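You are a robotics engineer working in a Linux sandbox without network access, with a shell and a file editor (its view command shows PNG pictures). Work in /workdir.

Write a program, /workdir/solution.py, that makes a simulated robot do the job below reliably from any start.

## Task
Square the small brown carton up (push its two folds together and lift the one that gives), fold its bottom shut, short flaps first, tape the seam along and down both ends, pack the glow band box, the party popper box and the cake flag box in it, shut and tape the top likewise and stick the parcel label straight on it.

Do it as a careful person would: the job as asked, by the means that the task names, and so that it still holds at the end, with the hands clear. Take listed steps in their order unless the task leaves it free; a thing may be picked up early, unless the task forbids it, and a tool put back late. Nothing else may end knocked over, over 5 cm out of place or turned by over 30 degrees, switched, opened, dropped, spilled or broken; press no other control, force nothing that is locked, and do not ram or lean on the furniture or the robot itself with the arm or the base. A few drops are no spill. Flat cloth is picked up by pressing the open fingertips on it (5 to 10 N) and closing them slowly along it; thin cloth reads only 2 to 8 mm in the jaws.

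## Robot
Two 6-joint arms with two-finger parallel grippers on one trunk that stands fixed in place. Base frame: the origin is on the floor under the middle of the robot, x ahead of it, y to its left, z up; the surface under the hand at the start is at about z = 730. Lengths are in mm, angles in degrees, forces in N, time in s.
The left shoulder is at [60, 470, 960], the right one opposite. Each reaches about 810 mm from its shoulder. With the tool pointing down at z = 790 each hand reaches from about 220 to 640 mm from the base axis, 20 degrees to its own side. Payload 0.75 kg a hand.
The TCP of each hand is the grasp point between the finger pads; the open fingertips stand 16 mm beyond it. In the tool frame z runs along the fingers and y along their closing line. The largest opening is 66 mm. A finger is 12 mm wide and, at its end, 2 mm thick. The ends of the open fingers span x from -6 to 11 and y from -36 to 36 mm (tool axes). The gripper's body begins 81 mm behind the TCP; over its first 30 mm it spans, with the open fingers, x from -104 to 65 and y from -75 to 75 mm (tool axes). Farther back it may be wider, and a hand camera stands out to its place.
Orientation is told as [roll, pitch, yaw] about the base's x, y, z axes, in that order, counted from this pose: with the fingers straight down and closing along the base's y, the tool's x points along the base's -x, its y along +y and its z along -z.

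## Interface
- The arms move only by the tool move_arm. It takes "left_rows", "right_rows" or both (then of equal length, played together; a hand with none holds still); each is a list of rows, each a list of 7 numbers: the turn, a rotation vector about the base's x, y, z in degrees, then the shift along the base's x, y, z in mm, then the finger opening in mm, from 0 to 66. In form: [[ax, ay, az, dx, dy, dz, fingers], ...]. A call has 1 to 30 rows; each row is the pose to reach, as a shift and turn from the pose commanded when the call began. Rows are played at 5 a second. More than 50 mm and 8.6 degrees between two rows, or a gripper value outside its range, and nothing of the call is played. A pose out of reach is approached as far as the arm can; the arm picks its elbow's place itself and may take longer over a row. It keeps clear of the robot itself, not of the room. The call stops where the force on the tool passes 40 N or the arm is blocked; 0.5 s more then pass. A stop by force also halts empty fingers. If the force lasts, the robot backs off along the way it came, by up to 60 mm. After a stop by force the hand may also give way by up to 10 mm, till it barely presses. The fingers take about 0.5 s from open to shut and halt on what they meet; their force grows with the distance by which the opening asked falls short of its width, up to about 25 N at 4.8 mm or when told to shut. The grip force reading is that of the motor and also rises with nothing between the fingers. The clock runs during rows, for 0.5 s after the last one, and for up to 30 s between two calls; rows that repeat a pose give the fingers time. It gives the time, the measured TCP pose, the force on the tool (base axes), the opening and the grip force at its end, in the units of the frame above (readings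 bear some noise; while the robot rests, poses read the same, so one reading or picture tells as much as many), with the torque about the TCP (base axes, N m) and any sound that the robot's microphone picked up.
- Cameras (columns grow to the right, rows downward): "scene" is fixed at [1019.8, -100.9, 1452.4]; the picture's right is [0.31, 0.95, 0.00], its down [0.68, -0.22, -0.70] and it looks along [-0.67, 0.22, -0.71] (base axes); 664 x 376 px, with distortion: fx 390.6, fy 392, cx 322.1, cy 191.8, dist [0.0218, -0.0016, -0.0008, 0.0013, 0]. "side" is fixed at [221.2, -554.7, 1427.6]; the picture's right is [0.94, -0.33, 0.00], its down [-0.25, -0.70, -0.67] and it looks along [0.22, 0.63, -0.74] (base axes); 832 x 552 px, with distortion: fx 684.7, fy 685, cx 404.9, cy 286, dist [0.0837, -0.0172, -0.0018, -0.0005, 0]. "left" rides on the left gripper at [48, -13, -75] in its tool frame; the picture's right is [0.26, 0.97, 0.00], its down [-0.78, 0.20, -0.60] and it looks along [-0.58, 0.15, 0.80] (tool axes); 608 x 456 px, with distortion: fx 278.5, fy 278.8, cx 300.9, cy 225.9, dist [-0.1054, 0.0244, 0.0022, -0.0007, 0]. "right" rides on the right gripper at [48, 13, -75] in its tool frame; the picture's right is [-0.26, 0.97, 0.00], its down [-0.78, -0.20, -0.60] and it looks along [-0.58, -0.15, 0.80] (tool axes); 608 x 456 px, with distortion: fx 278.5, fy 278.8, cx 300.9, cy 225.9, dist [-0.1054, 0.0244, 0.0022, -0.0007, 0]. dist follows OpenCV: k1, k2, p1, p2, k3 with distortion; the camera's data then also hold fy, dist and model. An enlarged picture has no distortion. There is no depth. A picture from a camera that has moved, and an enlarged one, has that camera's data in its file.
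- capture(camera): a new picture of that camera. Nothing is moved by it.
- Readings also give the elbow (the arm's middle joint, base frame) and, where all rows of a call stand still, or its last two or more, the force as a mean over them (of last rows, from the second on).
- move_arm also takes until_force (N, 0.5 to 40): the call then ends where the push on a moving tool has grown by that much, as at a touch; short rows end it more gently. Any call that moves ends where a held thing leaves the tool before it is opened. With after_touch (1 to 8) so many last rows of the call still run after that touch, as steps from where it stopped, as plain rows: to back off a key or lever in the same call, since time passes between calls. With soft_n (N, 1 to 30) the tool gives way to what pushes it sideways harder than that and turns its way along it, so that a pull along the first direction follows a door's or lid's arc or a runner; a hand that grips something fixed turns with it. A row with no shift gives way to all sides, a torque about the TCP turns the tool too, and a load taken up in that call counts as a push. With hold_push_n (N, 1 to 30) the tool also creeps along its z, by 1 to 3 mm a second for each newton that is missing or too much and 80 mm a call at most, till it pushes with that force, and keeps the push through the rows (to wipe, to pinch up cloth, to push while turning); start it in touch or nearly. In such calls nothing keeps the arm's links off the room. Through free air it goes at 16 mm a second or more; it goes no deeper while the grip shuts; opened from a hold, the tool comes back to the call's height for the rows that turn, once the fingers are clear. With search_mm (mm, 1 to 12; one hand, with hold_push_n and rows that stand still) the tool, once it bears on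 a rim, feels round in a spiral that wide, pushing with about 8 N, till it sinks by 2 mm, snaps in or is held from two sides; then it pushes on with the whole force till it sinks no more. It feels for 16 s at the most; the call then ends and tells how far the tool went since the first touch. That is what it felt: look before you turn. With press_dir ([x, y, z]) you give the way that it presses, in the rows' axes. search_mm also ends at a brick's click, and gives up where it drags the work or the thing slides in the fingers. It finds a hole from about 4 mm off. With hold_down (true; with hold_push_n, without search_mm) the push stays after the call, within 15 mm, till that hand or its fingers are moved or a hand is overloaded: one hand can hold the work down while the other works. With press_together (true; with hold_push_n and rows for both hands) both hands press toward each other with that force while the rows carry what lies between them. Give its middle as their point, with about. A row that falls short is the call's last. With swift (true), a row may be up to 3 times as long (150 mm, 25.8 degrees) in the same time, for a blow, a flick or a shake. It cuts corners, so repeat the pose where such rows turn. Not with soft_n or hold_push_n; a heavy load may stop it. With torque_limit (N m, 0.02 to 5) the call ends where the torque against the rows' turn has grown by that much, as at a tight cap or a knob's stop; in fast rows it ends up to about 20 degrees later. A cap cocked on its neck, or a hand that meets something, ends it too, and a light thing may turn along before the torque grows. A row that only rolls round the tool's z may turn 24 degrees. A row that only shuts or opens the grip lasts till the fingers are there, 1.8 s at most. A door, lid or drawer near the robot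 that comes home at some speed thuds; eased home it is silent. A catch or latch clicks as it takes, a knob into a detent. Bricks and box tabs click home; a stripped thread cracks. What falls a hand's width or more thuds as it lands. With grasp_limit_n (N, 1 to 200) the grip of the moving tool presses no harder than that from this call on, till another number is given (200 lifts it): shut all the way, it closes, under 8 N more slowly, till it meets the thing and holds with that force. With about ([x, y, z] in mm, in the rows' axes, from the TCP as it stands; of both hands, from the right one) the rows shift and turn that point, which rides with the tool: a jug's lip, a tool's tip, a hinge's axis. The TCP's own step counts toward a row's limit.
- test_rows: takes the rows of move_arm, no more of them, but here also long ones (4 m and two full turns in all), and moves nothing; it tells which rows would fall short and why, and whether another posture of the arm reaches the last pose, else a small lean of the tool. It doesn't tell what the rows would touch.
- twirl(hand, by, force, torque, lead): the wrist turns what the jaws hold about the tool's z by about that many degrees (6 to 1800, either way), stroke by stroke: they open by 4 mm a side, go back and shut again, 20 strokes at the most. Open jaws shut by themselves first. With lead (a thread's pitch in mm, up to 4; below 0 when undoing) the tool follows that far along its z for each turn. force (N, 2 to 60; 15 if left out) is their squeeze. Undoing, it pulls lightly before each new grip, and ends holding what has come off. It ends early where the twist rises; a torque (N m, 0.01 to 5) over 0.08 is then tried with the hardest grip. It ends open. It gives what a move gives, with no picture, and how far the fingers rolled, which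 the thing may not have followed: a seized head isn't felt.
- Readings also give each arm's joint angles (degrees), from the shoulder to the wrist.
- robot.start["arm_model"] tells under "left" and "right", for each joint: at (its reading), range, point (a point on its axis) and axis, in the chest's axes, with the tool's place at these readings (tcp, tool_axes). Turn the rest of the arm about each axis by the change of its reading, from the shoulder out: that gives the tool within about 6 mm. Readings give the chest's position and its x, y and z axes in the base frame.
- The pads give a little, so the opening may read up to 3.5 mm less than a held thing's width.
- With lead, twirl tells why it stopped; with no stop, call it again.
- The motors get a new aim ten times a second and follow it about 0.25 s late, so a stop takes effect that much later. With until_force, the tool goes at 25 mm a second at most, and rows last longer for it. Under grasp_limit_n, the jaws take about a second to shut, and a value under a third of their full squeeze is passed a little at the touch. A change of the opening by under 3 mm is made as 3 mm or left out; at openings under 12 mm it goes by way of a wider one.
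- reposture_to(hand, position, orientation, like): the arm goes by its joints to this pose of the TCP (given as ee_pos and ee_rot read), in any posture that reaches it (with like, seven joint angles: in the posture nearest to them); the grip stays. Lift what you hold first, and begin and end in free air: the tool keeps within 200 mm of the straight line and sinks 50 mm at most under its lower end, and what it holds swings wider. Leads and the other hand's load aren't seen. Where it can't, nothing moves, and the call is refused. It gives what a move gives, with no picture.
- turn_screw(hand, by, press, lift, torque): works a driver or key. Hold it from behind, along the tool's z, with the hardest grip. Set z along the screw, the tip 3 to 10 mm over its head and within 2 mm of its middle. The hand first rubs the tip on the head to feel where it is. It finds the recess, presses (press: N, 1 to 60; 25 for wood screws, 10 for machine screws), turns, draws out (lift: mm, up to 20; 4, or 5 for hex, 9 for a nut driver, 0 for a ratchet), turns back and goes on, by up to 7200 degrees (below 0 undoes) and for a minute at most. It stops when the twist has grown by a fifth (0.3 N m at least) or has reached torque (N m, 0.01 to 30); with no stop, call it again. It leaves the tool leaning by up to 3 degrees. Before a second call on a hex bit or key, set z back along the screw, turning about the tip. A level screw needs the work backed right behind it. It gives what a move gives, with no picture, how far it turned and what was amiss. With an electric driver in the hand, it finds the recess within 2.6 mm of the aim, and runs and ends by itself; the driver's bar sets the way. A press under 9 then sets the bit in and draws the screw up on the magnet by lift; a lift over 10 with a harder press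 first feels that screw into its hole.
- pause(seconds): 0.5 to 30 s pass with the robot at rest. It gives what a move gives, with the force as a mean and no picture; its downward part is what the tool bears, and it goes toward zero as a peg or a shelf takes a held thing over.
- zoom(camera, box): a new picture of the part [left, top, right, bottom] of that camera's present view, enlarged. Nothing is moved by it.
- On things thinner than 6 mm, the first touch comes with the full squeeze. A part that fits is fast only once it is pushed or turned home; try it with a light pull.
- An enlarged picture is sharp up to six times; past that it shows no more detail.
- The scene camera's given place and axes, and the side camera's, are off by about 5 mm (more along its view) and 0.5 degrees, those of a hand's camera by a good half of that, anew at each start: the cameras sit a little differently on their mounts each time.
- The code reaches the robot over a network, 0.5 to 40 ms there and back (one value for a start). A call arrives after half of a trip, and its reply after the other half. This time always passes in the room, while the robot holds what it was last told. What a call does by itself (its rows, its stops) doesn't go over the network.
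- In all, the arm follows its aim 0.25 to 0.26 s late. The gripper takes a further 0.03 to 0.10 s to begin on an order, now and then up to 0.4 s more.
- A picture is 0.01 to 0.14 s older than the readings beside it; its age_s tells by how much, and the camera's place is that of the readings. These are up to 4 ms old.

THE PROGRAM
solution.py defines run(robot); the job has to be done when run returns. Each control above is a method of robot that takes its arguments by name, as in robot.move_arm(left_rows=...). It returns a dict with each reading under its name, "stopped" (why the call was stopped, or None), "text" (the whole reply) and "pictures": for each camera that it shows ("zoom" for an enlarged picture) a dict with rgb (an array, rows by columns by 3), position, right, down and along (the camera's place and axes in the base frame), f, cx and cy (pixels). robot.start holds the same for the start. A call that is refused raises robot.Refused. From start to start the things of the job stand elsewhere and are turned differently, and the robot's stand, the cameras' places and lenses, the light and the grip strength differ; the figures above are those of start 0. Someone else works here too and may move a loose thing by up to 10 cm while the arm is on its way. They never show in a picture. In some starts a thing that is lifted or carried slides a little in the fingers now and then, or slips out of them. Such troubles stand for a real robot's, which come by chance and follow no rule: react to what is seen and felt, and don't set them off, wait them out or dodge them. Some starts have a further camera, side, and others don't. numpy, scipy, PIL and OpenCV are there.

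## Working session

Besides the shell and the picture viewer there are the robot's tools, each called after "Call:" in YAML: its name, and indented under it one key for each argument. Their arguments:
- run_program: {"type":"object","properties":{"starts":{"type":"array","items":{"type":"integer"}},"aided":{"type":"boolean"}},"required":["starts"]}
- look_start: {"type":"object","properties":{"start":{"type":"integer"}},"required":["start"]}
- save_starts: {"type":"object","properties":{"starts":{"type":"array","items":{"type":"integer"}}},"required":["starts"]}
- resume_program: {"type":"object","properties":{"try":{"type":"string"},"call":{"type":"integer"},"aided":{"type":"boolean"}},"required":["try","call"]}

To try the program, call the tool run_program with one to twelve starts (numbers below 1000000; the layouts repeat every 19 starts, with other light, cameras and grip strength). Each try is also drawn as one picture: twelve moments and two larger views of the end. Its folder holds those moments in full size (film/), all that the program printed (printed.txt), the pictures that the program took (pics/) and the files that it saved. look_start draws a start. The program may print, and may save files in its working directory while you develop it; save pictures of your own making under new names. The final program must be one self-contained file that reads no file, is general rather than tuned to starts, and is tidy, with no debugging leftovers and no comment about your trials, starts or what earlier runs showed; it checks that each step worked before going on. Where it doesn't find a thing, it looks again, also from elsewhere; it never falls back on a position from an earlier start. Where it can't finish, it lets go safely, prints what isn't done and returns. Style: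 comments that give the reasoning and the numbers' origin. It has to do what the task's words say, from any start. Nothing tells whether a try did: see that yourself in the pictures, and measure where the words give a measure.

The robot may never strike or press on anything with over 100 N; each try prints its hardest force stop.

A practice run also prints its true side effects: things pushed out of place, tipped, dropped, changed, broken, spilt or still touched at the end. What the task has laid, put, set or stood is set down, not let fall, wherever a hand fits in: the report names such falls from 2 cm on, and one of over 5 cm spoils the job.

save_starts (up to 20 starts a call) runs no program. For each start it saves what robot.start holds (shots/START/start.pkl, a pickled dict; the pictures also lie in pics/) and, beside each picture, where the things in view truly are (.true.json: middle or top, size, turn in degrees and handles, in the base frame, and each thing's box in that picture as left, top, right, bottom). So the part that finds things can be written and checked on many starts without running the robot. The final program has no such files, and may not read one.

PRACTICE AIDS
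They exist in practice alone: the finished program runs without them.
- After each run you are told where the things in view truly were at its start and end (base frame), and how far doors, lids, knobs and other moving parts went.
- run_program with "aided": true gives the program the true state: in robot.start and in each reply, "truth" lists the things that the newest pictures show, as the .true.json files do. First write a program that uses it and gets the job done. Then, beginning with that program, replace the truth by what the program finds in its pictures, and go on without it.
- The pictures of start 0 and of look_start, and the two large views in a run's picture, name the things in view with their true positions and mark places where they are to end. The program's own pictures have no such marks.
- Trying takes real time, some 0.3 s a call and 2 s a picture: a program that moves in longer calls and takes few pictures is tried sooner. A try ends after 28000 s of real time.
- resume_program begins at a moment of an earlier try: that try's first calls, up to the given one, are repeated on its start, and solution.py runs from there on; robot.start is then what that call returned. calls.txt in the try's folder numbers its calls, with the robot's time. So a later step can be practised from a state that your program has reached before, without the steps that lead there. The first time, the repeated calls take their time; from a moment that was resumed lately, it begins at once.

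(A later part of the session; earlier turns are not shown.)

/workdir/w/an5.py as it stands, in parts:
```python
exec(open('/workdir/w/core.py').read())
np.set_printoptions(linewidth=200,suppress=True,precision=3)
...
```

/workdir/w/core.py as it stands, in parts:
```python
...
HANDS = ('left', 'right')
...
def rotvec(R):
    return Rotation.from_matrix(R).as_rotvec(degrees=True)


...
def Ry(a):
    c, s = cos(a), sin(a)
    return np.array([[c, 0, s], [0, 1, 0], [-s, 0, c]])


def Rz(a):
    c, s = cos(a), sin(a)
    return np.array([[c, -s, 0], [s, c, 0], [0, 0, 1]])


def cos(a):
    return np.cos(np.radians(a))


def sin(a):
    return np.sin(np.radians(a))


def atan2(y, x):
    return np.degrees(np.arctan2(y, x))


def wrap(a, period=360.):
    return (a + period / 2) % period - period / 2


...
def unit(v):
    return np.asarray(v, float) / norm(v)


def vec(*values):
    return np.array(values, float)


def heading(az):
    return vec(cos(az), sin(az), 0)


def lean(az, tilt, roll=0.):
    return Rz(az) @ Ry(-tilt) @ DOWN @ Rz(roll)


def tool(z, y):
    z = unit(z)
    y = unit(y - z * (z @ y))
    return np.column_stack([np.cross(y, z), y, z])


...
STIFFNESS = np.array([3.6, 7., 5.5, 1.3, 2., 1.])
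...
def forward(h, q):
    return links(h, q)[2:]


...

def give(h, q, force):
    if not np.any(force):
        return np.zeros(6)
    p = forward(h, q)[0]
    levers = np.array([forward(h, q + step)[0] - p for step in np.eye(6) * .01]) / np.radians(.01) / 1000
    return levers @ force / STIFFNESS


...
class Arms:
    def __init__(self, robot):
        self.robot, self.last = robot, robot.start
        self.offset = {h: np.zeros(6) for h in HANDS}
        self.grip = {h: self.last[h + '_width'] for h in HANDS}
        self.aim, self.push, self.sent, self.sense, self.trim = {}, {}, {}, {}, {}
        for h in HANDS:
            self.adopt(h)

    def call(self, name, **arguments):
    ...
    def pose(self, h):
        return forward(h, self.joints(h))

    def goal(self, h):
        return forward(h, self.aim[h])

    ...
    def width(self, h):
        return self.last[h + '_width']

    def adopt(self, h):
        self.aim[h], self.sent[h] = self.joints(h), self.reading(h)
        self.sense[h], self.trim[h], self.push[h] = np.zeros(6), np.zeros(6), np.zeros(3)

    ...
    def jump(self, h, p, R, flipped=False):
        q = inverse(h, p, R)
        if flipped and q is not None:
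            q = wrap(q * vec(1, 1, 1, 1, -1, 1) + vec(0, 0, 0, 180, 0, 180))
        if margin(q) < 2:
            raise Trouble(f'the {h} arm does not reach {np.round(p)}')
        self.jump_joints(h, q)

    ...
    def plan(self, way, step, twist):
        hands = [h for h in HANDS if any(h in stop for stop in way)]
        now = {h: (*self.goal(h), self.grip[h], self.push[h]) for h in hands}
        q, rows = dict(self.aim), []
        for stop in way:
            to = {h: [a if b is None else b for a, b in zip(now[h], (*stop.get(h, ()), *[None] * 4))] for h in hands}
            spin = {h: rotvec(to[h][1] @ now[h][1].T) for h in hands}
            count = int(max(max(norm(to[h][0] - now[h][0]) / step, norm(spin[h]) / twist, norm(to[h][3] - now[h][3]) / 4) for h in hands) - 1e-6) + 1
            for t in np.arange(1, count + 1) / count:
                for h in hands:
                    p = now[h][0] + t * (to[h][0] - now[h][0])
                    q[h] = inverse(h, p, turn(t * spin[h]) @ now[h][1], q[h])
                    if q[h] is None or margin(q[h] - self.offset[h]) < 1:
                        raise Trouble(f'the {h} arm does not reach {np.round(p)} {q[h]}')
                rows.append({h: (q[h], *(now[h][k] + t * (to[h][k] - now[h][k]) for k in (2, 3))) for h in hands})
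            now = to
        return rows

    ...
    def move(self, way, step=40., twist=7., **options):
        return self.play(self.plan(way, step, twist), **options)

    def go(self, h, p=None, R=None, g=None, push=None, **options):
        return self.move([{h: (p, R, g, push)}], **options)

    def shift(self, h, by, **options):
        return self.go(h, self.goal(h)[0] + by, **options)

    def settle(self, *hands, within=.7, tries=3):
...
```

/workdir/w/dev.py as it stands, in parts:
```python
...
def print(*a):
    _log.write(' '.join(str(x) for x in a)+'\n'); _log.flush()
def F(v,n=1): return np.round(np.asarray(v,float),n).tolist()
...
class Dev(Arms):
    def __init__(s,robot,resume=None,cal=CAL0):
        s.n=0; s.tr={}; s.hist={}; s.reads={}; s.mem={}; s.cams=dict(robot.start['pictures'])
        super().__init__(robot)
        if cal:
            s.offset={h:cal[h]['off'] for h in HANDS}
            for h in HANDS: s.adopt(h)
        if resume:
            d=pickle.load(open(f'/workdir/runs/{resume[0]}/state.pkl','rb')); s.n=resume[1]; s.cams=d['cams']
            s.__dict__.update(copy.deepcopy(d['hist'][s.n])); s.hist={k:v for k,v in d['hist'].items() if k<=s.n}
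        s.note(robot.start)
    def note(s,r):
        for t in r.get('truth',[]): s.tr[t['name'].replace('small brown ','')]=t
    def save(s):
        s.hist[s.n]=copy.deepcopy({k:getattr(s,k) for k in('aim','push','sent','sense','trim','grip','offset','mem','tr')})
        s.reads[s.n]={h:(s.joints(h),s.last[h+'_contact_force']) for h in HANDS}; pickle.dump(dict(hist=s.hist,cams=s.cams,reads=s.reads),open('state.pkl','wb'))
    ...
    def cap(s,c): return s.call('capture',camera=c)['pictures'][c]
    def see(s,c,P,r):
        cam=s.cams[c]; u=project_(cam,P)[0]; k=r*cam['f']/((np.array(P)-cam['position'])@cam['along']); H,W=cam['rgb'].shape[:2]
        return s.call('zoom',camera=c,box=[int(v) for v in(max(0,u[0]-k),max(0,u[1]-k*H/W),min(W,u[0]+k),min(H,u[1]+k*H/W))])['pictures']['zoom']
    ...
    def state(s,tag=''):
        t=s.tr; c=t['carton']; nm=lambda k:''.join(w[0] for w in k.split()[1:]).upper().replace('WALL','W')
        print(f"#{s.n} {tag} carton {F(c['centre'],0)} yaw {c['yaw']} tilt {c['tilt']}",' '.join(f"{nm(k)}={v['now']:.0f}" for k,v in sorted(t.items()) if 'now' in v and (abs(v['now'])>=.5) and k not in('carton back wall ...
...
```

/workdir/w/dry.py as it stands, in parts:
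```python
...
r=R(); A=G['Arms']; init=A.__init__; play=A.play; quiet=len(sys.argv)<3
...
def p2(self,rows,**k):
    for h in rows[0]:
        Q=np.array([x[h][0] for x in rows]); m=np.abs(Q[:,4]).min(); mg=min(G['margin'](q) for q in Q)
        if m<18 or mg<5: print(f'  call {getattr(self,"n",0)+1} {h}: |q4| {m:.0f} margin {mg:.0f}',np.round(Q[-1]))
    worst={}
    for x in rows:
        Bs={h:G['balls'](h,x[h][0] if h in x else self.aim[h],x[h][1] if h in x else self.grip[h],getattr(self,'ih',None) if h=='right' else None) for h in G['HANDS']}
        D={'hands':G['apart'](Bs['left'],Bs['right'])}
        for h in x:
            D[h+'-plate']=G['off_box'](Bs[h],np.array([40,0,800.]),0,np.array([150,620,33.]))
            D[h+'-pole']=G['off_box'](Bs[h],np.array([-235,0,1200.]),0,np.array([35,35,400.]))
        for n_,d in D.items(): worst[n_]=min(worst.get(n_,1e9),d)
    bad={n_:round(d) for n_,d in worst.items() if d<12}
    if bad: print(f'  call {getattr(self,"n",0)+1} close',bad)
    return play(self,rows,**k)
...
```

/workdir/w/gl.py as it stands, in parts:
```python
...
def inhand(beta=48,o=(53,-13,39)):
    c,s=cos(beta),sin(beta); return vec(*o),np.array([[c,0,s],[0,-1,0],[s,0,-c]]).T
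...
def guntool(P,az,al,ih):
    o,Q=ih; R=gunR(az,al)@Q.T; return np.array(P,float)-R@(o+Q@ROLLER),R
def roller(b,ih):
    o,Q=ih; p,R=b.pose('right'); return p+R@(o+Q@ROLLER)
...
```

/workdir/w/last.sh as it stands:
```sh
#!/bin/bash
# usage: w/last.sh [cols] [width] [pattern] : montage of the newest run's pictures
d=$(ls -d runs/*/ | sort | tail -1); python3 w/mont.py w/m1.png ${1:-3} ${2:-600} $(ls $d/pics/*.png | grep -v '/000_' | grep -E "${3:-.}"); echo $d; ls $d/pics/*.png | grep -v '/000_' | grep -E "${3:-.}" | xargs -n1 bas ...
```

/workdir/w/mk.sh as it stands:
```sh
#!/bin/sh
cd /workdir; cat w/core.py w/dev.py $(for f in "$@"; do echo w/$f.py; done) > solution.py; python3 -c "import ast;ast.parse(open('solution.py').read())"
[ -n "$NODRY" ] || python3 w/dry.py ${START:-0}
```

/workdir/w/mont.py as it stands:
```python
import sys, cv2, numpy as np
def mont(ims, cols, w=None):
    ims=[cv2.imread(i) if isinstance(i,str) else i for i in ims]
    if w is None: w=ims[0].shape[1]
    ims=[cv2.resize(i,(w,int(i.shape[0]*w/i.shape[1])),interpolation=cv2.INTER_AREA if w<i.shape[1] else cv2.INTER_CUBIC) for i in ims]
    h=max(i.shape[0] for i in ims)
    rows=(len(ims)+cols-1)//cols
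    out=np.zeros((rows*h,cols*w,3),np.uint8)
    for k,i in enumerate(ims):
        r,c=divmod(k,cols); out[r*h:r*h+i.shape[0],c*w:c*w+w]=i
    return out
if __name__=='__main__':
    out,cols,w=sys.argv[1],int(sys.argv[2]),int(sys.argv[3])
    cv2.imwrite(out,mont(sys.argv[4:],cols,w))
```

```bash
cd /workdir; cat runs/041_start0/log.txt; w/last.sh 3 560 zoom
```

```text
#180 STOPPED stopped in row 1 (right hand): the force on the tool passed its limit at 40 N (the readings are from after the stop); the commanded pose is now the measured one
#182 moved carton [319.0, -99.0, 856.0] yaw -31.0 tilt 90 BBF=75 FBF=72 FTF=4 LBF=98 LW=87 RBF=97 RW=87
[358.50342035 -33.25526804 856.        ] 149.0
#187 near roller [-136.4, 0.7, 2.7] F [-16.0, -4.0, -10.0] Mv -0.28 yw 10.2 beta 48.4 w 21.8
#189 in0 roller [-123.5, 3.9, 3.2] F [23.0, 6.0, -1.0] Mv -0.13 yw 9.9 beta 48.2 w 21.8
#191 in5 roller [-122.2, 1.8, 2.8] F [26.0, 5.0, -1.0] Mv -0.24 yw 10.6 beta 47.9 w 21.8
#193 in10 roller [-121.2, 1.2, 1.3] F [26.0, 5.0, -0.0] Mv -0.36 yw 10.6 beta 48.1 w 21.8
#195 in16 roller [-117.3, 1.3, 2.1] F [25.0, 5.0, -1.0] Mv -0.47 yw 11.9 beta 48.0 w 22.0
#197 up20 roller [-116.1, 0.4, 18.5] F [-14.0, -7.0, -9.0] Mv -0.63 yw 12.6 beta 48.2 w 22.0
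#199 away roller [-143.3, 7.2, 83.1] F [2.0, 0.0, -9.0] Mv 0.05 yw 11.0 beta 48.5 w 21.8
runs/041_start0/
229_zoom.png 231_zoom.png 233_zoom.png 235_zoom.png 237_zoom.png 239_zoom.png 242_zoom.png 
```

View /workdir/w/m1.png

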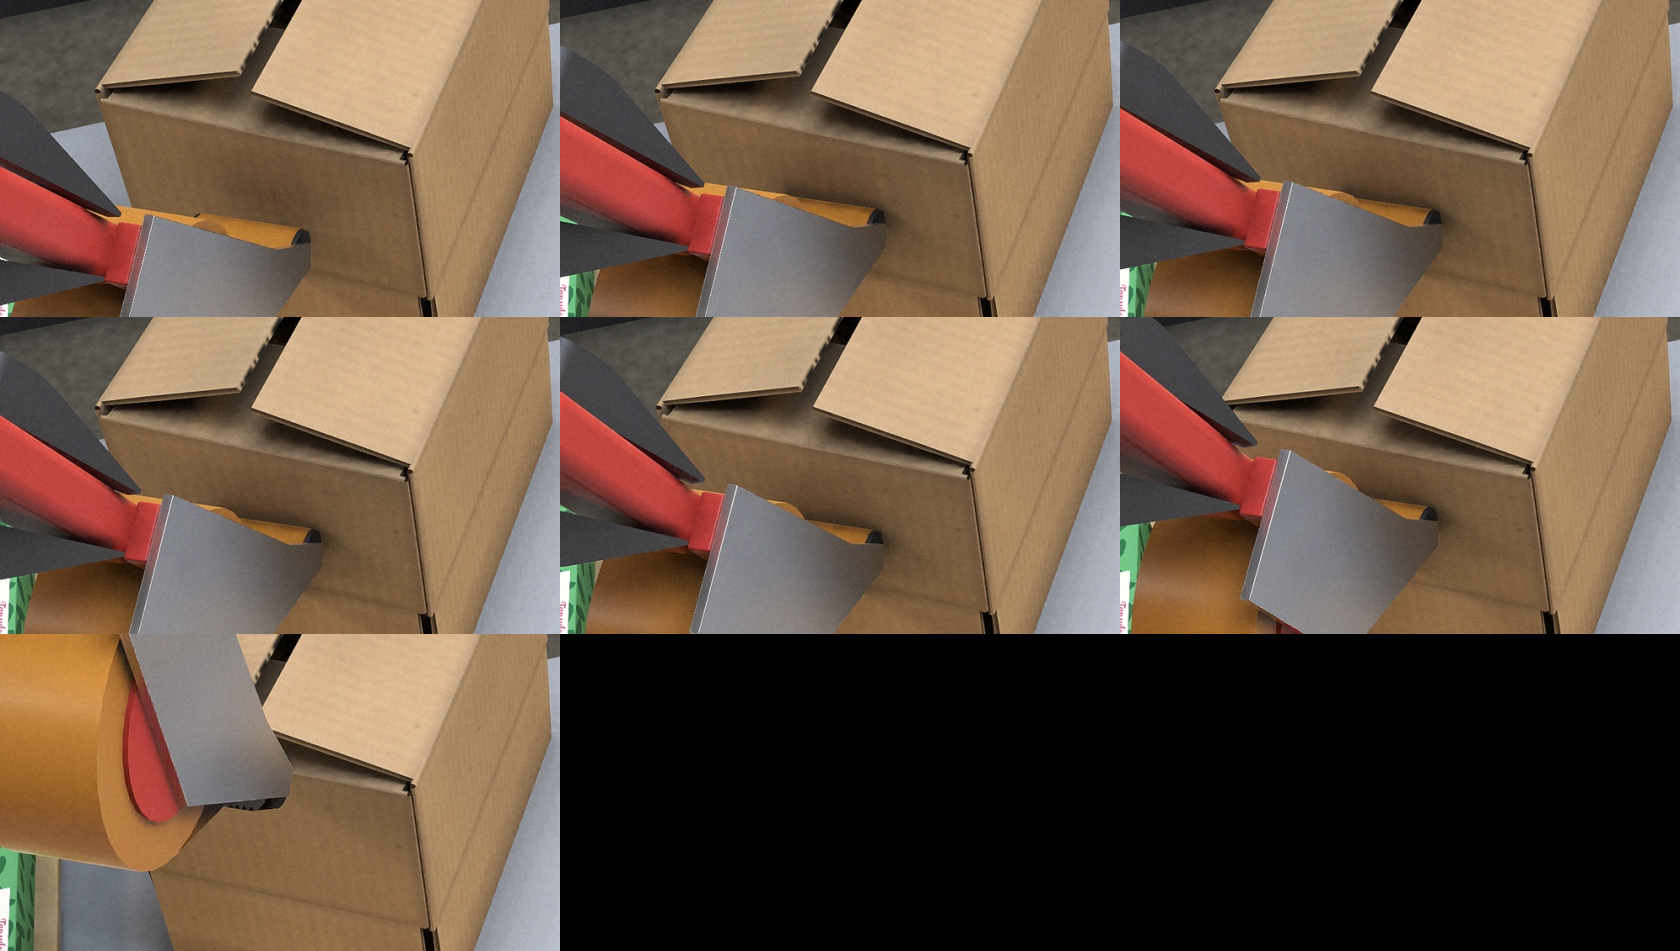

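```bash
cd /workdir; python3 - <<'E'
from PIL import Image
a=Image.open('runs/003_start0/pics/034_zoom.png').rotate(180); print(a.size)
b=Image.open('runs/038_start0/pics/230_zoom.png'); print(b.size)
b=b.crop((150,180,520,376)).resize((1110,588),Image.LANCZOS)
a=a.resize((912,684),Image.LANCZOS)
m=Image.new('RGB',(2022,684)); m.paste(a,(0,0)); m.paste(b,(912,0)); m.save('w/m1.png')
E
```

```text
(608, 454)
(664, 377)
```

View /workdir/w/m1.png

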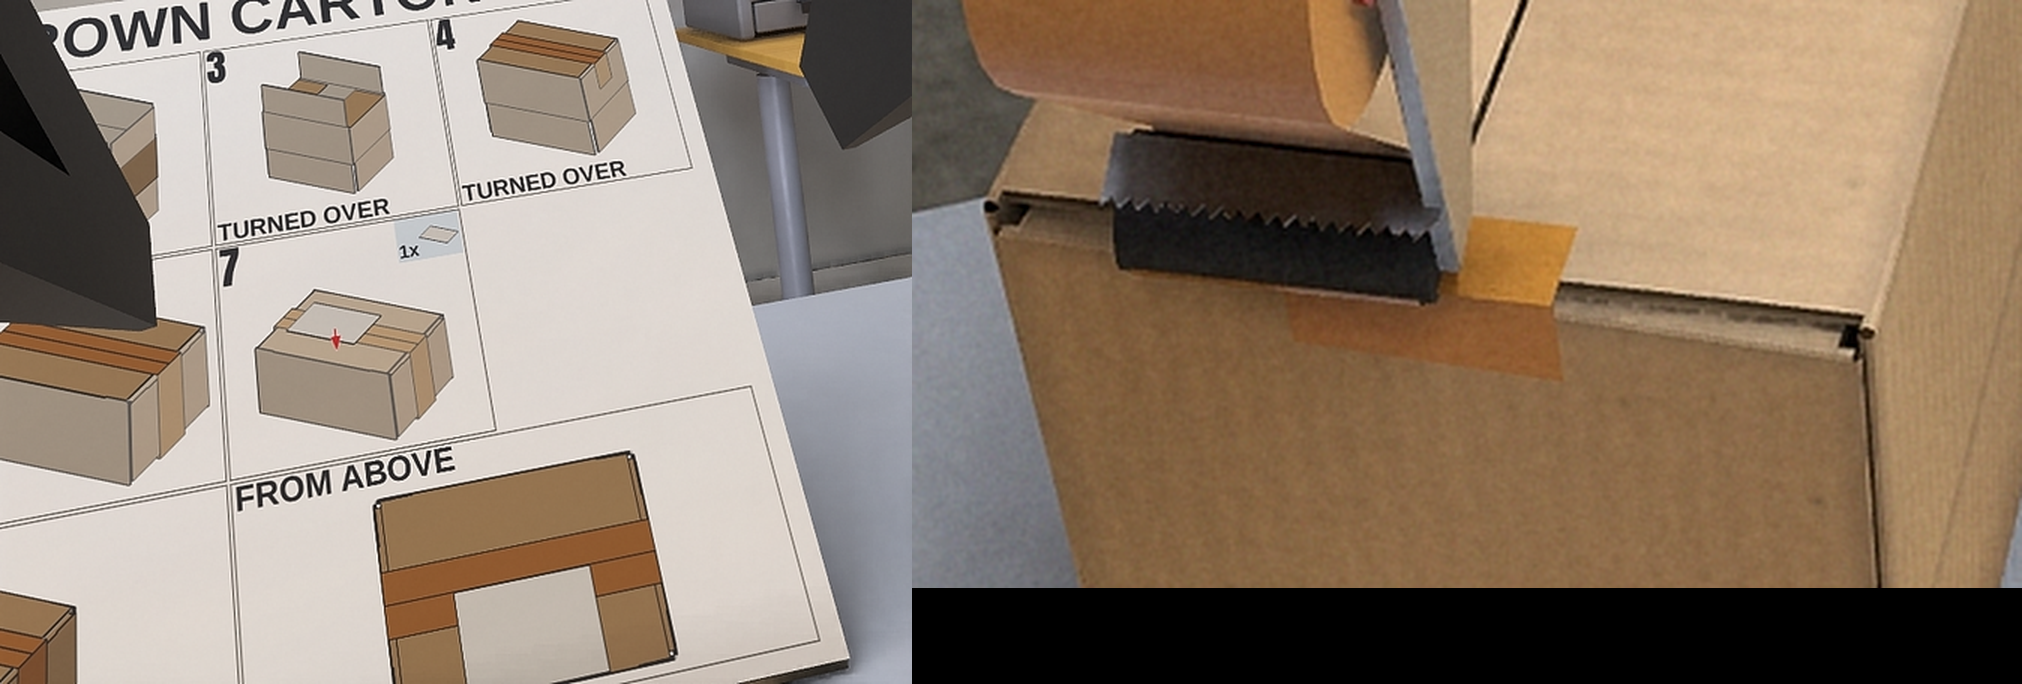

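```bash
cd /workdir
python3 - <<'E'
s=open('/workdir/w/core.py').read()
s=s.replace('''def give(h, q, force):
    if not np.any(force):
        return np.zeros(6)
    p = forward(h, q)[0]
    levers = np.array([forward(h, q + step)[0] - p for step in np.eye(6) * .01]) / np.radians(.01) / 1000
    return levers @ force / STIFFNESS
''','''def wrench(force, at=(0, 0, 0)):
    return np.r_[force, np.cross(at, force) / 1000]


def give(h, q, push):
    if not np.any(push):
        return np.zeros(6)
    p, R = forward(h, q)
    moved = [forward(h, q + step) for step in np.eye(6) * .01]
    levers = np.array([np.r_[(p1 - p) / 1000, np.radians(rotvec(R1 @ R.T))] for p1, R1 in moved]) / np.radians(.01)
    return levers @ push / STIFFNESS
''')
s=s.replace("self.push[h] = np.zeros(6), np.zeros(6), np.zeros(3)","self.push[h] = np.zeros(6), np.zeros(6), np.zeros(6)")
s=s.replace("            spin = {h:","            for h in hands:\n                to[h][3] = to[h][3] if len(to[h][3]) == 6 else wrench(to[h][3])\n            spin = {h:")
s=s.replace("""                for h in hands:
                    self.adopt(h)
                return False""","""                for h in HANDS:
                    self.adopt(h)
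                return False""")
open('/workdir/w/core.py','w').write(s)
s=open('/workdir/w/dev.py').read()
s=s.replace("        s.note(robot.start)","            s.push={h:np.r_[v,np.zeros(6-len(v))] for h,v in s.push.items()}\n        s.note(robot.start)")
open('/workdir/w/dev.py','w').write(s)
s=open('/workdir/w/dry.py').read()
s=s.replace("        if m<18 or mg<5: print(f'  call {getattr(self,\"n\",0)+1} {h}: |q4| {m:.0f} margin {mg:.0f}',np.round(Q[-1]))","        d=max(G['norm'](G['links'](h,q)[1]-G['shoulder'](h)) for q in Q)\n        if m<18 or mg<5 or d>572: print(f'  call {getattr(self,\"n\",0)+1} {h}: |q4| {m:.0f} margin {mg:.0f} dist {d:.0f}',np.round(Q[-1]))")
open('/workdir/w/dry.py','w').write(s)
E
cat >> w/gl.py <<'E'
def gunat(P,az,al,ih,f=(0,0,0)):
    p,R=guntool(P,az,al,ih); o,Q=ih
    return {'right':(p,R,0,wrench(np.array(f,float),P-p)+wrench(3.5*Z,R@(o+Q@vec(35,-5,0))))}
def pry(b):
    t_=b.tr['red tape gun']; p,R=b.pose('right'); d=R.T@(np.array(t_['centre'])-t_['handles'][0]); return f"yw {atan2(-d[1],np.hypot(d[0],d[2]))-10.3:.1f} beta {atan2(d[2],d[0]):.1f} w {b.width('right')} c {F(R.T@(t_['centre']-p),0)}"
def carton(b):
    t=b.tr['carton']; az=t['yaw']%180; v=heading(az-90); c=vec(*t['centre']); return c+76.7*v*(1 if abs(wrap(t['yaw']-az))>90 else -1),az
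E
cat > w/e25.py <<'E'
def run(robot):
    b=Dev(robot,resume=('037_start0',171)); c=vec(376,1,856)
    b.ih=ih=inhand(48.5,(48,-12.5,44))
    def st(t,P=None):
        b.see('scene',c-114*u+30*Z,130); r=roller(b,ih)-c
        print(f'#{b.n}',t,'roller',F([r@u,r@v,r[2]]),'F',F(b.last['right_contact_force'],0),'Mv',F(b.last['right_moment']@v,2),pry(b))
    at=lambda P,al,f=(0,0,0):gunat(P,az,al,ih,f)
    p,R=b.goal('left'); c1=vec(345,-35,856); M=Rz(-6)
    b.go('left',c1+M@(p-c),M@R,step=6); b.cap('scene'); b.state('moved'); c,az=carton(b)
    if b.tr['carton']['tilt']<45: c,az=vec(350,-32,856),149
    u=heading(az); v=heading(az-90); print(c,az); W=c-(113.7+12)*u+7*Z
    b.go('right',vec(420,-250,1060),lean(30,0,-90),twist=8); b.go('right',None,lean(45,42,0)); 
    b.move([at(W-30*u-70*v,100),at(W-12*u,108)],step=25); b.settle('right'); st('near')
    for d,f in((0,0),(4,2),(10,3),(18,4),(26,5),(34,6),(44,7)):
        b.move([at(W+d*u,108,f*u)],step=3); st(f'in{d}')
    b.move([at(W+d*u+25*Z,108,f*u)],step=3); st('up25')
    b.move([at(W-15*u+25*Z,105),at(W-15*u+80*Z,88)],step=5); st('away')
E
w/mk.sh gl e25
```

```text
dry ok 24
```

Call:
resume_program:
  try: "037_start0"
  call: 171
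  aided: true

```text
start 0: the program ran to its end; ended at 324 s after 27 calls; force stops 0; side effects: ship carton back bottom is still touched; ship carton front bottom is still touched; ship gun is still touched; picture: runs/042_start0/film.png
truly, at the start (base frame, mm): small brown carton middle [415.0, 80.0, 732.0], turned -111.0 degrees; glow band box middle [407.0, -246.0, 757.0], turned -5.0 degrees; small brown carton inside top [373.0, 96.0, 808.0], turned -111.0 degrees; party popper box middle [438.0, 362.0, 760.0], turned -93.0 degrees; cake flag box middle [353.0, 366.0, 755.0], turned -93.0 degrees; parcel label middle [553.0, 355.0, 814.0], turned -93.0 degrees; small brown carton back wall middle [361.0, -60.0, 741.0], turned to 178.0 degrees (shut 90.0, open 0.0); small brown carton right wall middle [348.0, -93.0, 734.0], turned to 2.0 degrees (shut 90.0, open 0.0); small brown carton back bottom flap middle [278.0, -28.0, 741.0], turned to 0.0 degrees (shut 90.0, open 0.0); small brown carton back top flap middle [444.0, -92.0, 741.0], turned to 0.0 degrees (shut 90.0, open 0.0); small brown carton right bottom flap middle [269.0, -62.0, 734.0], turned to -0.0 degrees (shut 90.0, open 0.0); small brown carton right top flap middle [427.0, -124.0, 734.0], turned to -0.0 degrees (shut 90.0, open 0.0); order board middle [478.0, 360.0, 734.0], turned -93.0 degrees; label feeder middle [579.0, 354.0, 776.0], turned -93.0 degrees; yellow birthday t-shirt middle [400.0, 619.0, 758.0], its own corners (two of the hem, then the upper outer ends) [[337.0, 637.0, 732.0], [366.0, 550.0, 732.0], [396.0, 523.0, 731.0], [356.0, 701.0, 731.0]], the middle of its top edge [500.0, 598.0, 732.0], 20% lying open; small brown carton front bottom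 flap middle [332.0, 112.0, 732.0], turned to 0.0 degrees (shut 90.0, open 0.0)
truly, at the end (base frame, mm): small brown carton middle [316.0, -95.0, 856.0], turned -30.0 degrees; glow band box middle [407.0, -246.0, 757.0], turned -5.0 degrees; small brown carton inside top [352.0, -29.0, 903.0], turned -30.0 degrees; party popper box middle [438.0, 362.0, 760.0], turned -93.0 degrees; cake flag box middle [353.0, 366.0, 755.0], turned -93.0 degrees; parcel label middle [553.0, 355.0, 814.0], turned -93.0 degrees; small brown carton left bottom flap middle [291.0, 5.0, 897.0], turned to 97.9 degrees (shut 90.0, open 0.0); small brown carton left wall middle [261.0, 26.0, 854.0], turned to 87.5 degrees (shut 90.0, open 0.0); red tape gun middle [529.0, -120.0, 1082.0], turned -10.0 degrees; small brown carton front bottom flap middle [333.0, -62.0, 909.0], turned to 88.9 degrees (shut 90.0, open 0.0); small brown carton back bottom flap middle [377.0, 1.0, 910.0], turned to 90.5 degrees (shut 90.0, open 0.0); small brown carton back wall middle [399.0, 34.0, 861.0], turned to 92.5 degrees (shut 90.0, open 0.0); small brown carton left top flap middle [266.0, 25.0, 769.0], turned to 1.7 degrees (shut 90.0, open 0.0); small brown carton right bottom flap middle [420.0, -66.0, 904.0], turned to 97.0 degrees (shut 90.0, open 0.0); small brown carton front top flap middle [327.0, -84.0, 770.0], turned to 19.6 degrees (shut 90.0, open 0.0); small brown carton back top flap middle [404.0, 36.0, 772.0], turned to -1.5 degrees (shut 90.0, open 0.0)
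truly, parts that move: small brown carton back wall turns from 90 (shut) to 0 (open) degrees: 178 at the start, 92.5 to 178 on the way, 92.5 at the end; small brown carton right wall turns from 90 (shut) to 0 (open) degrees: 2 at the start, 2 to 87.5 on the way, 87.4 at the end; small brown carton back bottom flap turns from 90 (shut) to 0 (open) degrees: 0 at the start, 0 to 90.5 on the way, 90.5 at the end; small brown carton back top flap turns from 90 (shut) to 0 (open) degrees: 0 at the start, -2.6 to 0.8 on the way, -1.5 at the end; small brown carton right bottom flap turns from 90 (shut) to 0 (open) degrees: -0 at the start, -0 to 97 on the way, 97 at the end; small brown carton right top flap turns from 90 (shut) to 0 (open) degrees: -0 at the start, -0 to -0 on the way, -0 at the end; small brown carton front bottom flap turns from 90 (shut) to 0 (open) degrees: 0 at the start, 0 to 90.4 on the way, 88.9 at the end; small brown carton left bottom flap turns from 90 (shut) to 0 (open) degrees: 97.9 at the start, 97.9 to 97.9 on the way, 97.9 at the end
```

```bash
cd /workdir; cat runs/042_start0/log.txt; w/last.sh 5 380 zoom
```

```text
#173 moved carton [320.0, -93.0, 857.0] yaw -29.0 tilt 89 BBF=90 BTF=-3 FBF=89 FTF=19 LBF=98 LW=87 RBF=97 RW=88
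[357.18489787 -25.91666846 857.        ] 151.0
#180 near roller [-138.1, 1.5, 8.4] F [-16.0, -5.0, -10.0] Mv -0.19 yw -0.2 beta 48.6 w 21.8 c [48.0, -13.0, 46.0]
#182 in0 roller [-125.6, 1.4, 5.2] F [21.0, 9.0, 1.0] Mv 0.12 yw 0.0 beta 48.8 w 21.8 c [48.0, -13.0, 46.0]
#184 in4 roller [-122.8, 0.3, 6.2] F [22.0, 6.0, 0.0] Mv -0.25 yw 0.9 beta 48.7 w 21.8 c [48.0, -14.0, 46.0]
#186 in10 roller [-118.3, 0.3, 6.1] F [23.0, 6.0, 0.0] Mv -0.38 yw 1.7 beta 48.6 w 22.0 c [48.0, -14.0, 46.0]
#188 in18 roller [-111.4, -0.6, 4.9] F [23.0, 6.0, 1.0] Mv -0.72 yw 4.3 beta 48.5 w 22.5 c [48.0, -17.0, 46.0]
#190 in26 roller [-102.5, -0.1, 6.1] F [21.0, 3.0, -2.0] Mv -0.8 yw 6.8 beta 48.5 w 23.5 c [47.0, -20.0, 45.0]
#192 in34 roller [-93.9, 0.3, 5.7] F [22.0, 4.0, -0.0] Mv -0.79 yw 8.8 beta 47.5 w 24.0 c [48.0, -23.0, 43.0]
#194 in44 roller [-86.7, -1.2, 4.8] F [23.0, 4.0, 0.0] Mv -1.17 yw 10.6 beta 47.0 w 24.8 c [47.0, -26.0, 42.0]
#196 up25 roller [-82.9, -2.2, 32.5] F [-11.0, -11.0, -11.0] Mv -0.94 yw 10.9 beta 46.0 w 25.0 c [47.0, -26.0, 42.0]
#198 away roller [-139.5, 2.0, 84.2] F [3.0, 0.0, -8.0] Mv 0.26 yw 2.0 beta 49.8 w 22.0 c [51.0, -15.0, 47.0]
runs/042_start0/
220_zoom.png 222_zoom.png 224_zoom.png 226_zoom.png 229_zoom.png 231_zoom.png 233_zoom.png 235_zoom.png 237_zoom.png 239_zoom.png 
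```

View /workdir/w/m1.png

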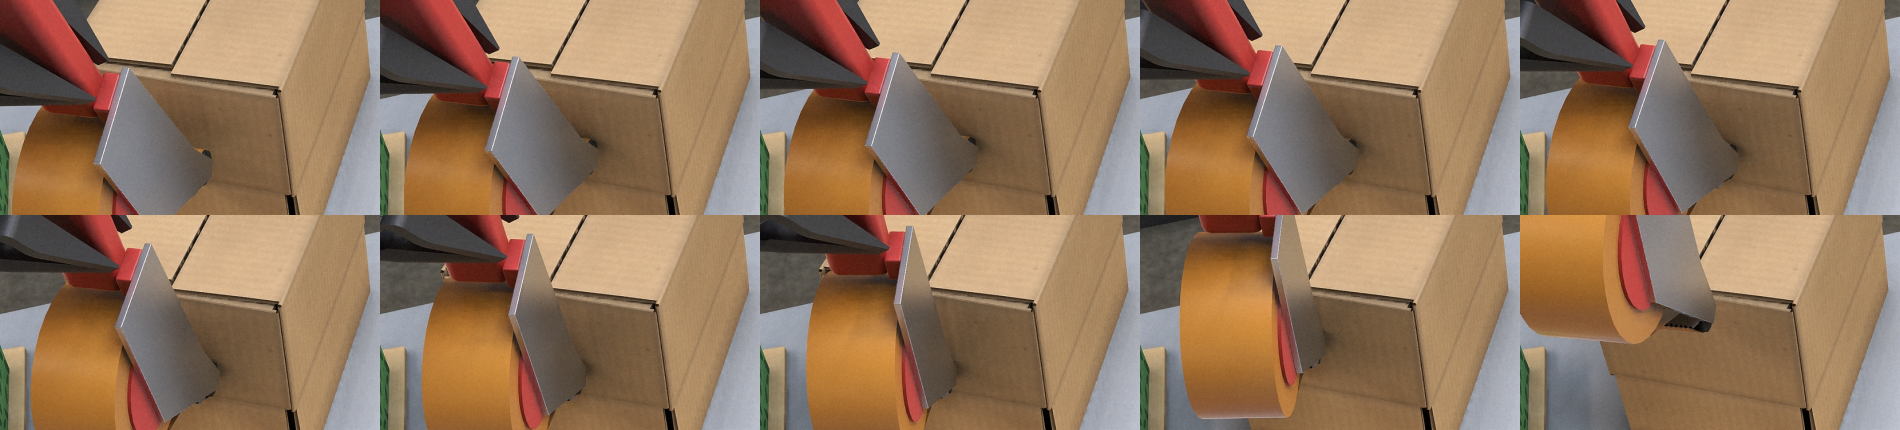

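```bash
cd /workdir
cat > w/e26.py <<'E'
def run(robot):
    b=Dev(robot,resume=('037_start0',171)); c=vec(376,1,856); az=153; u=heading(az); v=heading(az-90)
    b.ih=ih=inhand(48.5,(48,-12.5,44)); T=c+58*Z
    def st(t,P=None):
        b.see('scene',T,170); r=roller(b,ih)-c; b.state()
        print(f'#{b.n}',t,'roller',F([r@u,r@v,r[2]]),'F',F(b.last['right_contact_force'],0),'Mv',F(b.last['right_moment']@v,2),pry(b))
    at=lambda P,al,f=(0,0,0):gunat(P,az,al,ih,f)
    b.go('right',vec(420,-250,1060),lean(30,0,-90),twist=8); b.go('right',None,lean(45,42,0)); 
    b.move([at(T-90*u-70*v+25*Z,85),at(T-90*u+15*Z,85)],step=25); b.settle('right')
    b.move([at(T-90*u,85,-6*Z)],step=3); st('down')
    b.move([at(T-20*u,85,-6*Z)],step=5); st('-20')
    b.move([{'left':(b.goal('left')[0]+60*Z,None,66,np.zeros(3))}],step=10); b.shift('left',vec(0,250,0)); st('left off')
    for s,al in((0,60),(20,45),(40,30),(60,20),(80,10)):
        d=np.interp(al,[10,85],[12,0])
        b.move([at(T+(s-20)*u-d*Z,al,-4*Z)],step=10,twist=4); b.move([at(T+s*u-d*Z,al,-4*Z)],step=4); st(f'{s} al {al}')
    b.move([at(T+80*u+30*Z,20)],step=5); st('up')
E
w/mk.sh gl e26
```

```text
  call 174 right: |q4| 43 margin 45 dist 574 [ 42.  25.  49.  11.  66. -24.]
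  call 175 right: |q4| 62 margin 45 dist 572 [ 42.  24.  54.  12.  62. -25.]
dry ok 27
```

Call:
resume_program:
  try: "037_start0"
  call: 171
  aided: true

```text
start 0: the program ran to its end; ended at 334 s after 30 calls; force stops 0; side effects: ship gun is still touched; picture: runs/043_start0/film.png
truly, at the start (base frame, mm): small brown carton middle [415.0, 80.0, 732.0], turned -111.0 degrees; glow band box middle [407.0, -246.0, 757.0], turned -5.0 degrees; small brown carton inside top [373.0, 96.0, 808.0], turned -111.0 degrees; party popper box middle [438.0, 362.0, 760.0], turned -93.0 degrees; cake flag box middle [353.0, 366.0, 755.0], turned -93.0 degrees; parcel label middle [553.0, 355.0, 814.0], turned -93.0 degrees; small brown carton back wall middle [361.0, -60.0, 741.0], turned to 178.0 degrees (shut 90.0, open 0.0); small brown carton right wall middle [348.0, -93.0, 734.0], turned to 2.0 degrees (shut 90.0, open 0.0); small brown carton back bottom flap middle [278.0, -28.0, 741.0], turned to 0.0 degrees (shut 90.0, open 0.0); small brown carton back top flap middle [444.0, -92.0, 741.0], turned to 0.0 degrees (shut 90.0, open 0.0); small brown carton right bottom flap middle [269.0, -62.0, 734.0], turned to -0.0 degrees (shut 90.0, open 0.0); small brown carton right top flap middle [427.0, -124.0, 734.0], turned to -0.0 degrees (shut 90.0, open 0.0); order board middle [478.0, 360.0, 734.0], turned -93.0 degrees; label feeder middle [579.0, 354.0, 776.0], turned -93.0 degrees; yellow birthday t-shirt middle [400.0, 619.0, 758.0], its own corners (two of the hem, then the upper outer ends) [[337.0, 637.0, 732.0], [366.0, 550.0, 732.0], [396.0, 523.0, 731.0], [356.0, 701.0, 731.0]], the middle of its top edge [500.0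, 598.0, 732.0], 20% lying open; small brown carton front bottom flap middle [332.0, 112.0, 732.0], turned to 0.0 degrees (shut 90.0, open 0.0)
truly, at the end (base frame, mm): small brown carton middle [340.0, -66.0, 856.0], turned -27.0 degrees; glow band box middle [407.0, -246.0, 757.0], turned -5.0 degrees; small brown carton inside top [375.0, 2.0, 901.0], turned -27.0 degrees; party popper box middle [438.0, 362.0, 760.0], turned -93.0 degrees; cake flag box middle [353.0, 366.0, 755.0], turned -93.0 degrees; parcel label middle [553.0, 355.0, 814.0], turned -93.0 degrees; red tape gun middle [199.0, 88.0, 1047.0], turned -27.0 degrees; small brown carton left bottom flap middle [311.0, 33.0, 898.0], turned to 97.9 degrees (shut 90.0, open 0.0); small brown carton left wall middle [278.0, 52.0, 856.0], turned to 87.4 degrees (shut 90.0, open 0.0); small brown carton back wall middle [416.0, 68.0, 856.0], turned to 92.6 degrees (shut 90.0, open 0.0); small brown carton back bottom flap middle [398.0, 34.0, 907.0], turned to 90.5 degrees (shut 90.0, open 0.0); small brown carton front bottom flap middle [357.0, -32.0, 907.0], turned to 90.5 degrees (shut 90.0, open 0.0); order board middle [478.0, 360.0, 734.0], turned -93.0 degrees; small brown carton left top flap middle [278.0, 52.0, 772.0], turned to -0.0 degrees (shut 90.0, open 0.0); small brown carton back top flap middle [415.0, 67.0, 768.0], turned to 1.1 degrees (shut 90.0, open 0.0); label feeder middle [579.0, 354.0, 776.0], turned -93.0 degrees
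truly, parts that move: small brown carton back wall turns from 90 (shut) to 0 (open) degrees: 178 at the start, 92.5 to 178 on the way, 92.6 at the end; small brown carton right wall turns from 90 (shut) to 0 (open) degrees: 2 at the start, 2 to 87.4 on the way, 87.4 at the end; small brown carton back bottom flap turns from 90 (shut) to 0 (open) degrees: 0 at the start, 0 to 90.5 on the way, 90.5 at the end; small brown carton back top flap turns from 90 (shut) to 0 (open) degrees: 0 at the start, 0 to 1.1 on the way, 1.1 at the end; small brown carton right bottom flap turns from 90 (shut) to 0 (open) degrees: -0 at the start, -0 to 97 on the way, 97 at the end; small brown carton right top flap turns from 90 (shut) to 0 (open) degrees: -0 at the start, -0 to -0 on the way, -0 at the end; small brown carton front bottom flap turns from 90 (shut) to 0 (open) degrees: 0 at the start, 0 to 90.5 on the way, 90.5 at the end; small brown carton left bottom flap turns from 90 (shut) to 0 (open) degrees: 97.9 at the start, 97.9 to 97.9 on the way, 97.9 at the end
```

```bash
cd /workdir; cat runs/043_start0/log.txt; w/last.sh 3 560 zoom
```

```text
#178 SOUND heard: rip
#179  carton [341.0, -67.0, 856.0] yaw -27.0 tilt 90 BBF=90 BTF=1 FBF=90 LBF=98 LW=87 RBF=97 RW=88
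#179 down roller [-89.3, -0.4, 62.5] F [15.0, 13.0, 8.0] Mv 0.13 yw 0.1 beta 48.5 w 21.8 c [48.0, -12.0, 44.0]
#180 SOUND heard: rip, rip
#181  carton [341.0, -67.0, 856.0] yaw -27.0 tilt 90 BBF=90 BTF=1 FBF=90 LBF=98 LW=87 RBF=97 RW=88
#181 -20 roller [-21.7, 0.0, 62.6] F [11.0, 12.0, 8.0] Mv 0.19 yw 0.4 beta 48.8 w 21.8 c [49.0, -13.0, 44.0]
#184  carton [340.0, -66.0, 856.0] yaw -27.0 tilt 90 BBF=90 BTF=1 FBF=90 LBF=98 LW=87 RBF=97 RW=87
#184 left off roller [-20.3, -0.3, 62.7] F [8.0, 8.0, 4.0] Mv 0.15 yw -0.5 beta 48.3 w 21.8 c [49.0, -12.0, 44.0]
#187  carton [340.0, -66.0, 856.0] yaw -27.0 tilt 90 BBF=90 BTF=1 FBF=90 LBF=98 LW=87 RBF=97 RW=87
#187 0 al 60 roller [1.7, 0.3, 58.8] F [-2.0, -13.0, -7.0] Mv 0.12 yw -0.4 beta 48.0 w 21.8 c [49.0, -12.0, 42.0]
#188 SOUND heard: rip
#190  carton [340.0, -66.0, 856.0] yaw -27.0 tilt 90 BBF=90 BTF=1 FBF=90 LBF=98 LW=87 RBF=97 RW=87
#190 20 al 45 roller [22.1, -0.4, 56.5] F [-0.0, -14.0, -5.0] Mv 0.04 yw 0.2 beta 48.8 w 21.8 c [48.0, -13.0, 41.0]
#191 SOUND heard: rip
#192 SOUND heard: rip
#193  carton [340.0, -66.0, 856.0] yaw -27.0 tilt 90 BBF=90 BTF=1 FBF=90 LBF=98 LW=87 RBF=97 RW=87
#193 40 al 30 roller [41.5, -1.0, 53.8] F [2.0, -15.0, -4.0] Mv -0.28 yw 0.6 beta 49.0 w 21.8 c [48.0, -14.0, 40.0]
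#194 SOUND heard: rip
#195 SOUND heard: rip
#196  carton [340.0, -66.0, 856.0] yaw -27.0 tilt 90 BBF=90 BTF=1 FBF=90 LBF=98 LW=87 RBF=97 RW=87
#196 60 al 20 roller [60.8, 0.6, 51.9] F [4.0, -18.0, -1.0] Mv -0.41 yw 1.2 beta 48.8 w 21.8 c [48.0, -15.0, 39.0]
#198 SOUND heard: rip
#199  carton [340.0, -66.0, 856.0] yaw -27.0 tilt 90 BBF=90 BTF=1 FBF=90 LBF=98 LW=87 RBF=97 RW=87
#199 80 al 10 roller [81.0, -0.9, 50.5] F [5.0, -19.0, -1.0] Mv -0.42 yw 1.4 beta 48.8 w 21.8 c [48.0, -15.0, 38.0]
#201  carton [340.0, -66.0, 856.0] yaw -27.0 tilt 90 BBF=90 BTF=1 FBF=90 LBF=98 LW=87 RBF=97 RW=87
#201 up roller [81.8, 0.8, 84.1] F [-0.0, -1.0, -9.0] Mv 0.26 yw -0.3 beta 48.6 w 21.8 c [49.0, -13.0, 40.0]
runs/043_start0/
220_zoom.png 223_zoom.png 226_zoom.png 229_zoom.png 232_zoom.png 235_zoom.png 239_zoom.png 242_zoom.png 244_zoom.png 
```

View /workdir/w/m1.png

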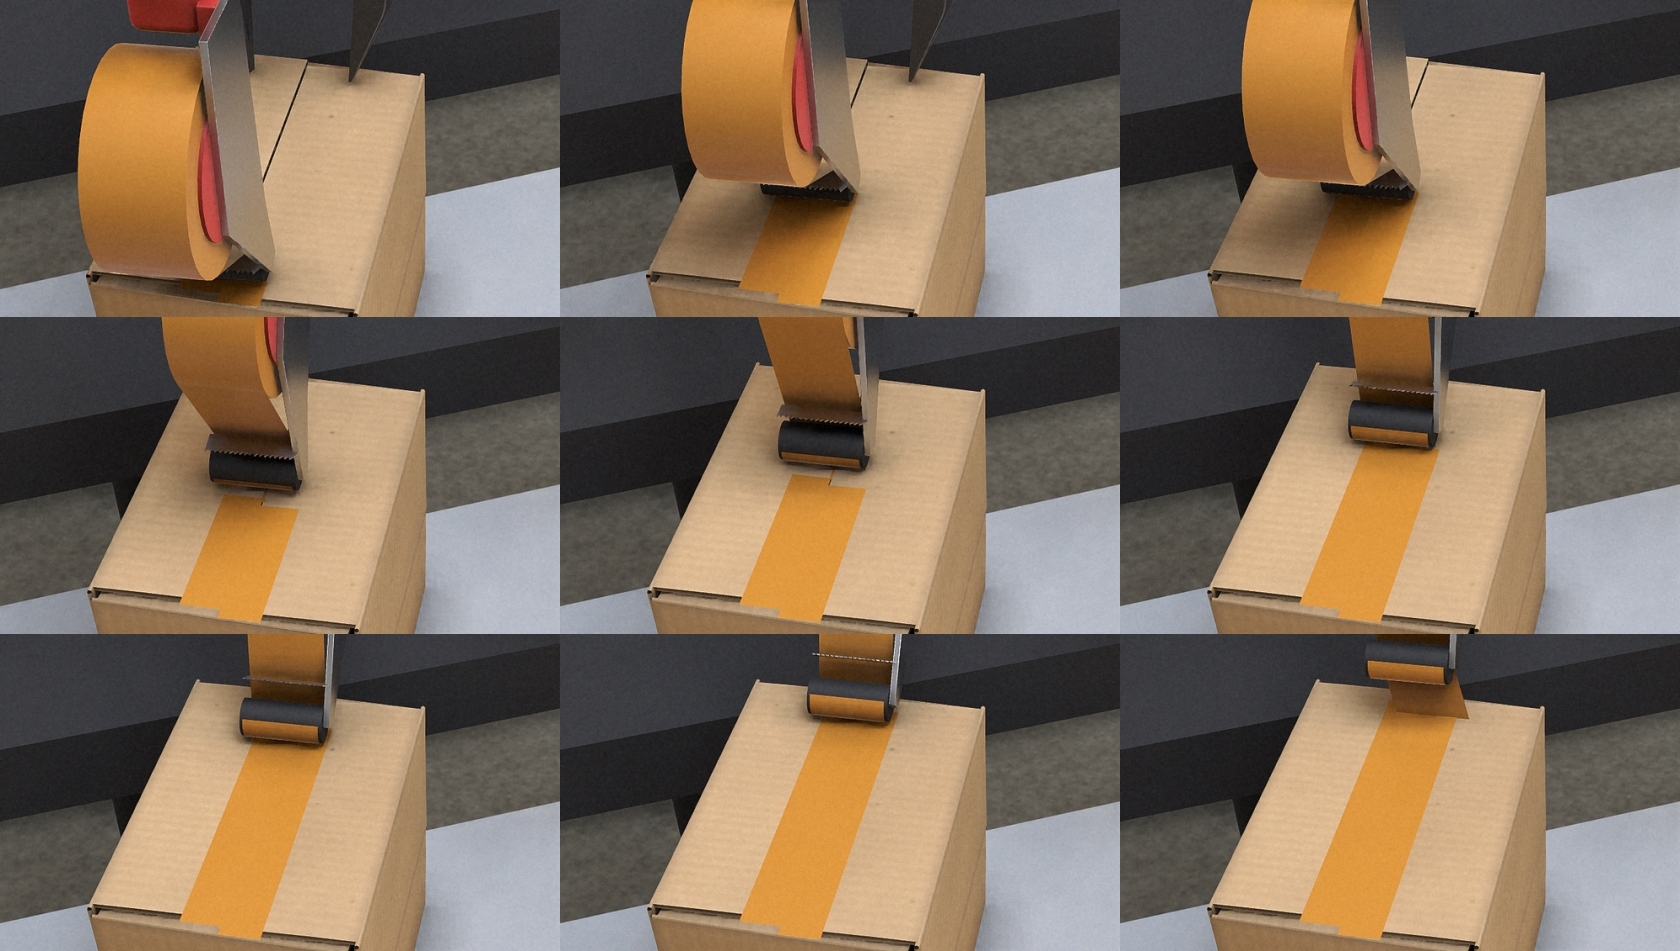

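```bash
cd /workdir
cat > w/e27.py <<'E'
def run(robot):
    b=Dev(robot,resume=('043_start0',193)); c=vec(375,2,856); az=153; u=heading(az); v=heading(az-90)
    b.ih=ih=inhand(48.5,(48,-12.5,41)); T=c+58*Z; E=c+113.7*u+48*Z
    def st(t,P=None):
        b.cap('left'); b.cap('scene'); r=roller(b,ih)-c; b.state()
        print(f'#{b.n}',t,'roller',F([r@u,r@v,r[2]]),'F',F(b.last['right_contact_force'],0),'Mv',F(b.last['right_moment']@v,2),pry(b))
    at=lambda P,al,f=(0,0,0):gunat(P,az,al,ih,f)
    eye=c+190*u+190*v+70*Z; R=lean(az-112,0,0)
    z=unit(c+120*u+10*Z-eye); R=tool(z,np.cross(Z,z)*-1)@Ry(36); R=R if R[2,0]<0 or 1 else R
    b.jump('left',vec(330,230,930),lean(-115,50,0))
    b.move([at(T+108*u-5*Z,25,-4*Z)],step=5); st('top')
    b.move([at(E+10*(sin(a)*u+cos(a)*Z),25,-3*(sin(a)*u+cos(a)*Z)) for a in(0,30,60,90)],step=3); st('edge')
    for z in(20,40,60):
        b.move([at(E+10*u-z*Z,25,-3*u)],step=4); st(f'down {z}')
    for al in(35,45,55):
        b.move([at(E+np.interp(al,[35,55],[12,24])*u-55*Z,al)],step=4,twist=3); st(f'al {al}')
    b.move([at(E+50*u-55*Z,55)],step=4); st('away')
E
w/mk.sh gl e27
```

```text
  call 195 right: |q4| 73 margin 23 dist 576 [101.  47.  47. -72.  83.  19.]
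  call 198 right: |q4| 83 margin 20 dist 585 [102.  50.  42. -72.  85.  18.]
  call 201 right: |q4| 83 margin 19 dist 583 [102.  51.  45. -72.  83.  21.]
  call 204 right: |q4| 83 margin 19 dist 579 [102.  51.  47. -72.  83.  24.]
  call 207 right: |q4| 82 margin 18 dist 576 [102.  52.  49. -73.  82.  27.]
  call 210 right: |q4| 76 margin 18 dist 572 [ 99.  44.  55. -66.  76.  28.]
dry ok 28
```

```bash
cd /workdir; sed -i 's/,25,-4\*Z/,38,-4*Z/; s/,25,-3\*/,38,-3*/g; s/for al in(35,45,55)/for al in(48,58,68)/; s/np.interp(al,\[35,55\],\[12,24\])/np.interp(al,[48,68],[12,18])/; s/-55\*Z,55)/-55*Z,68)/' w/e27.py; w/mk.sh gl e27
```

```text
  call 198 right: |q4| 78 margin 30 dist 574 [ 98.  40.  49. -62.  79.  20.]
dry ok 28
```

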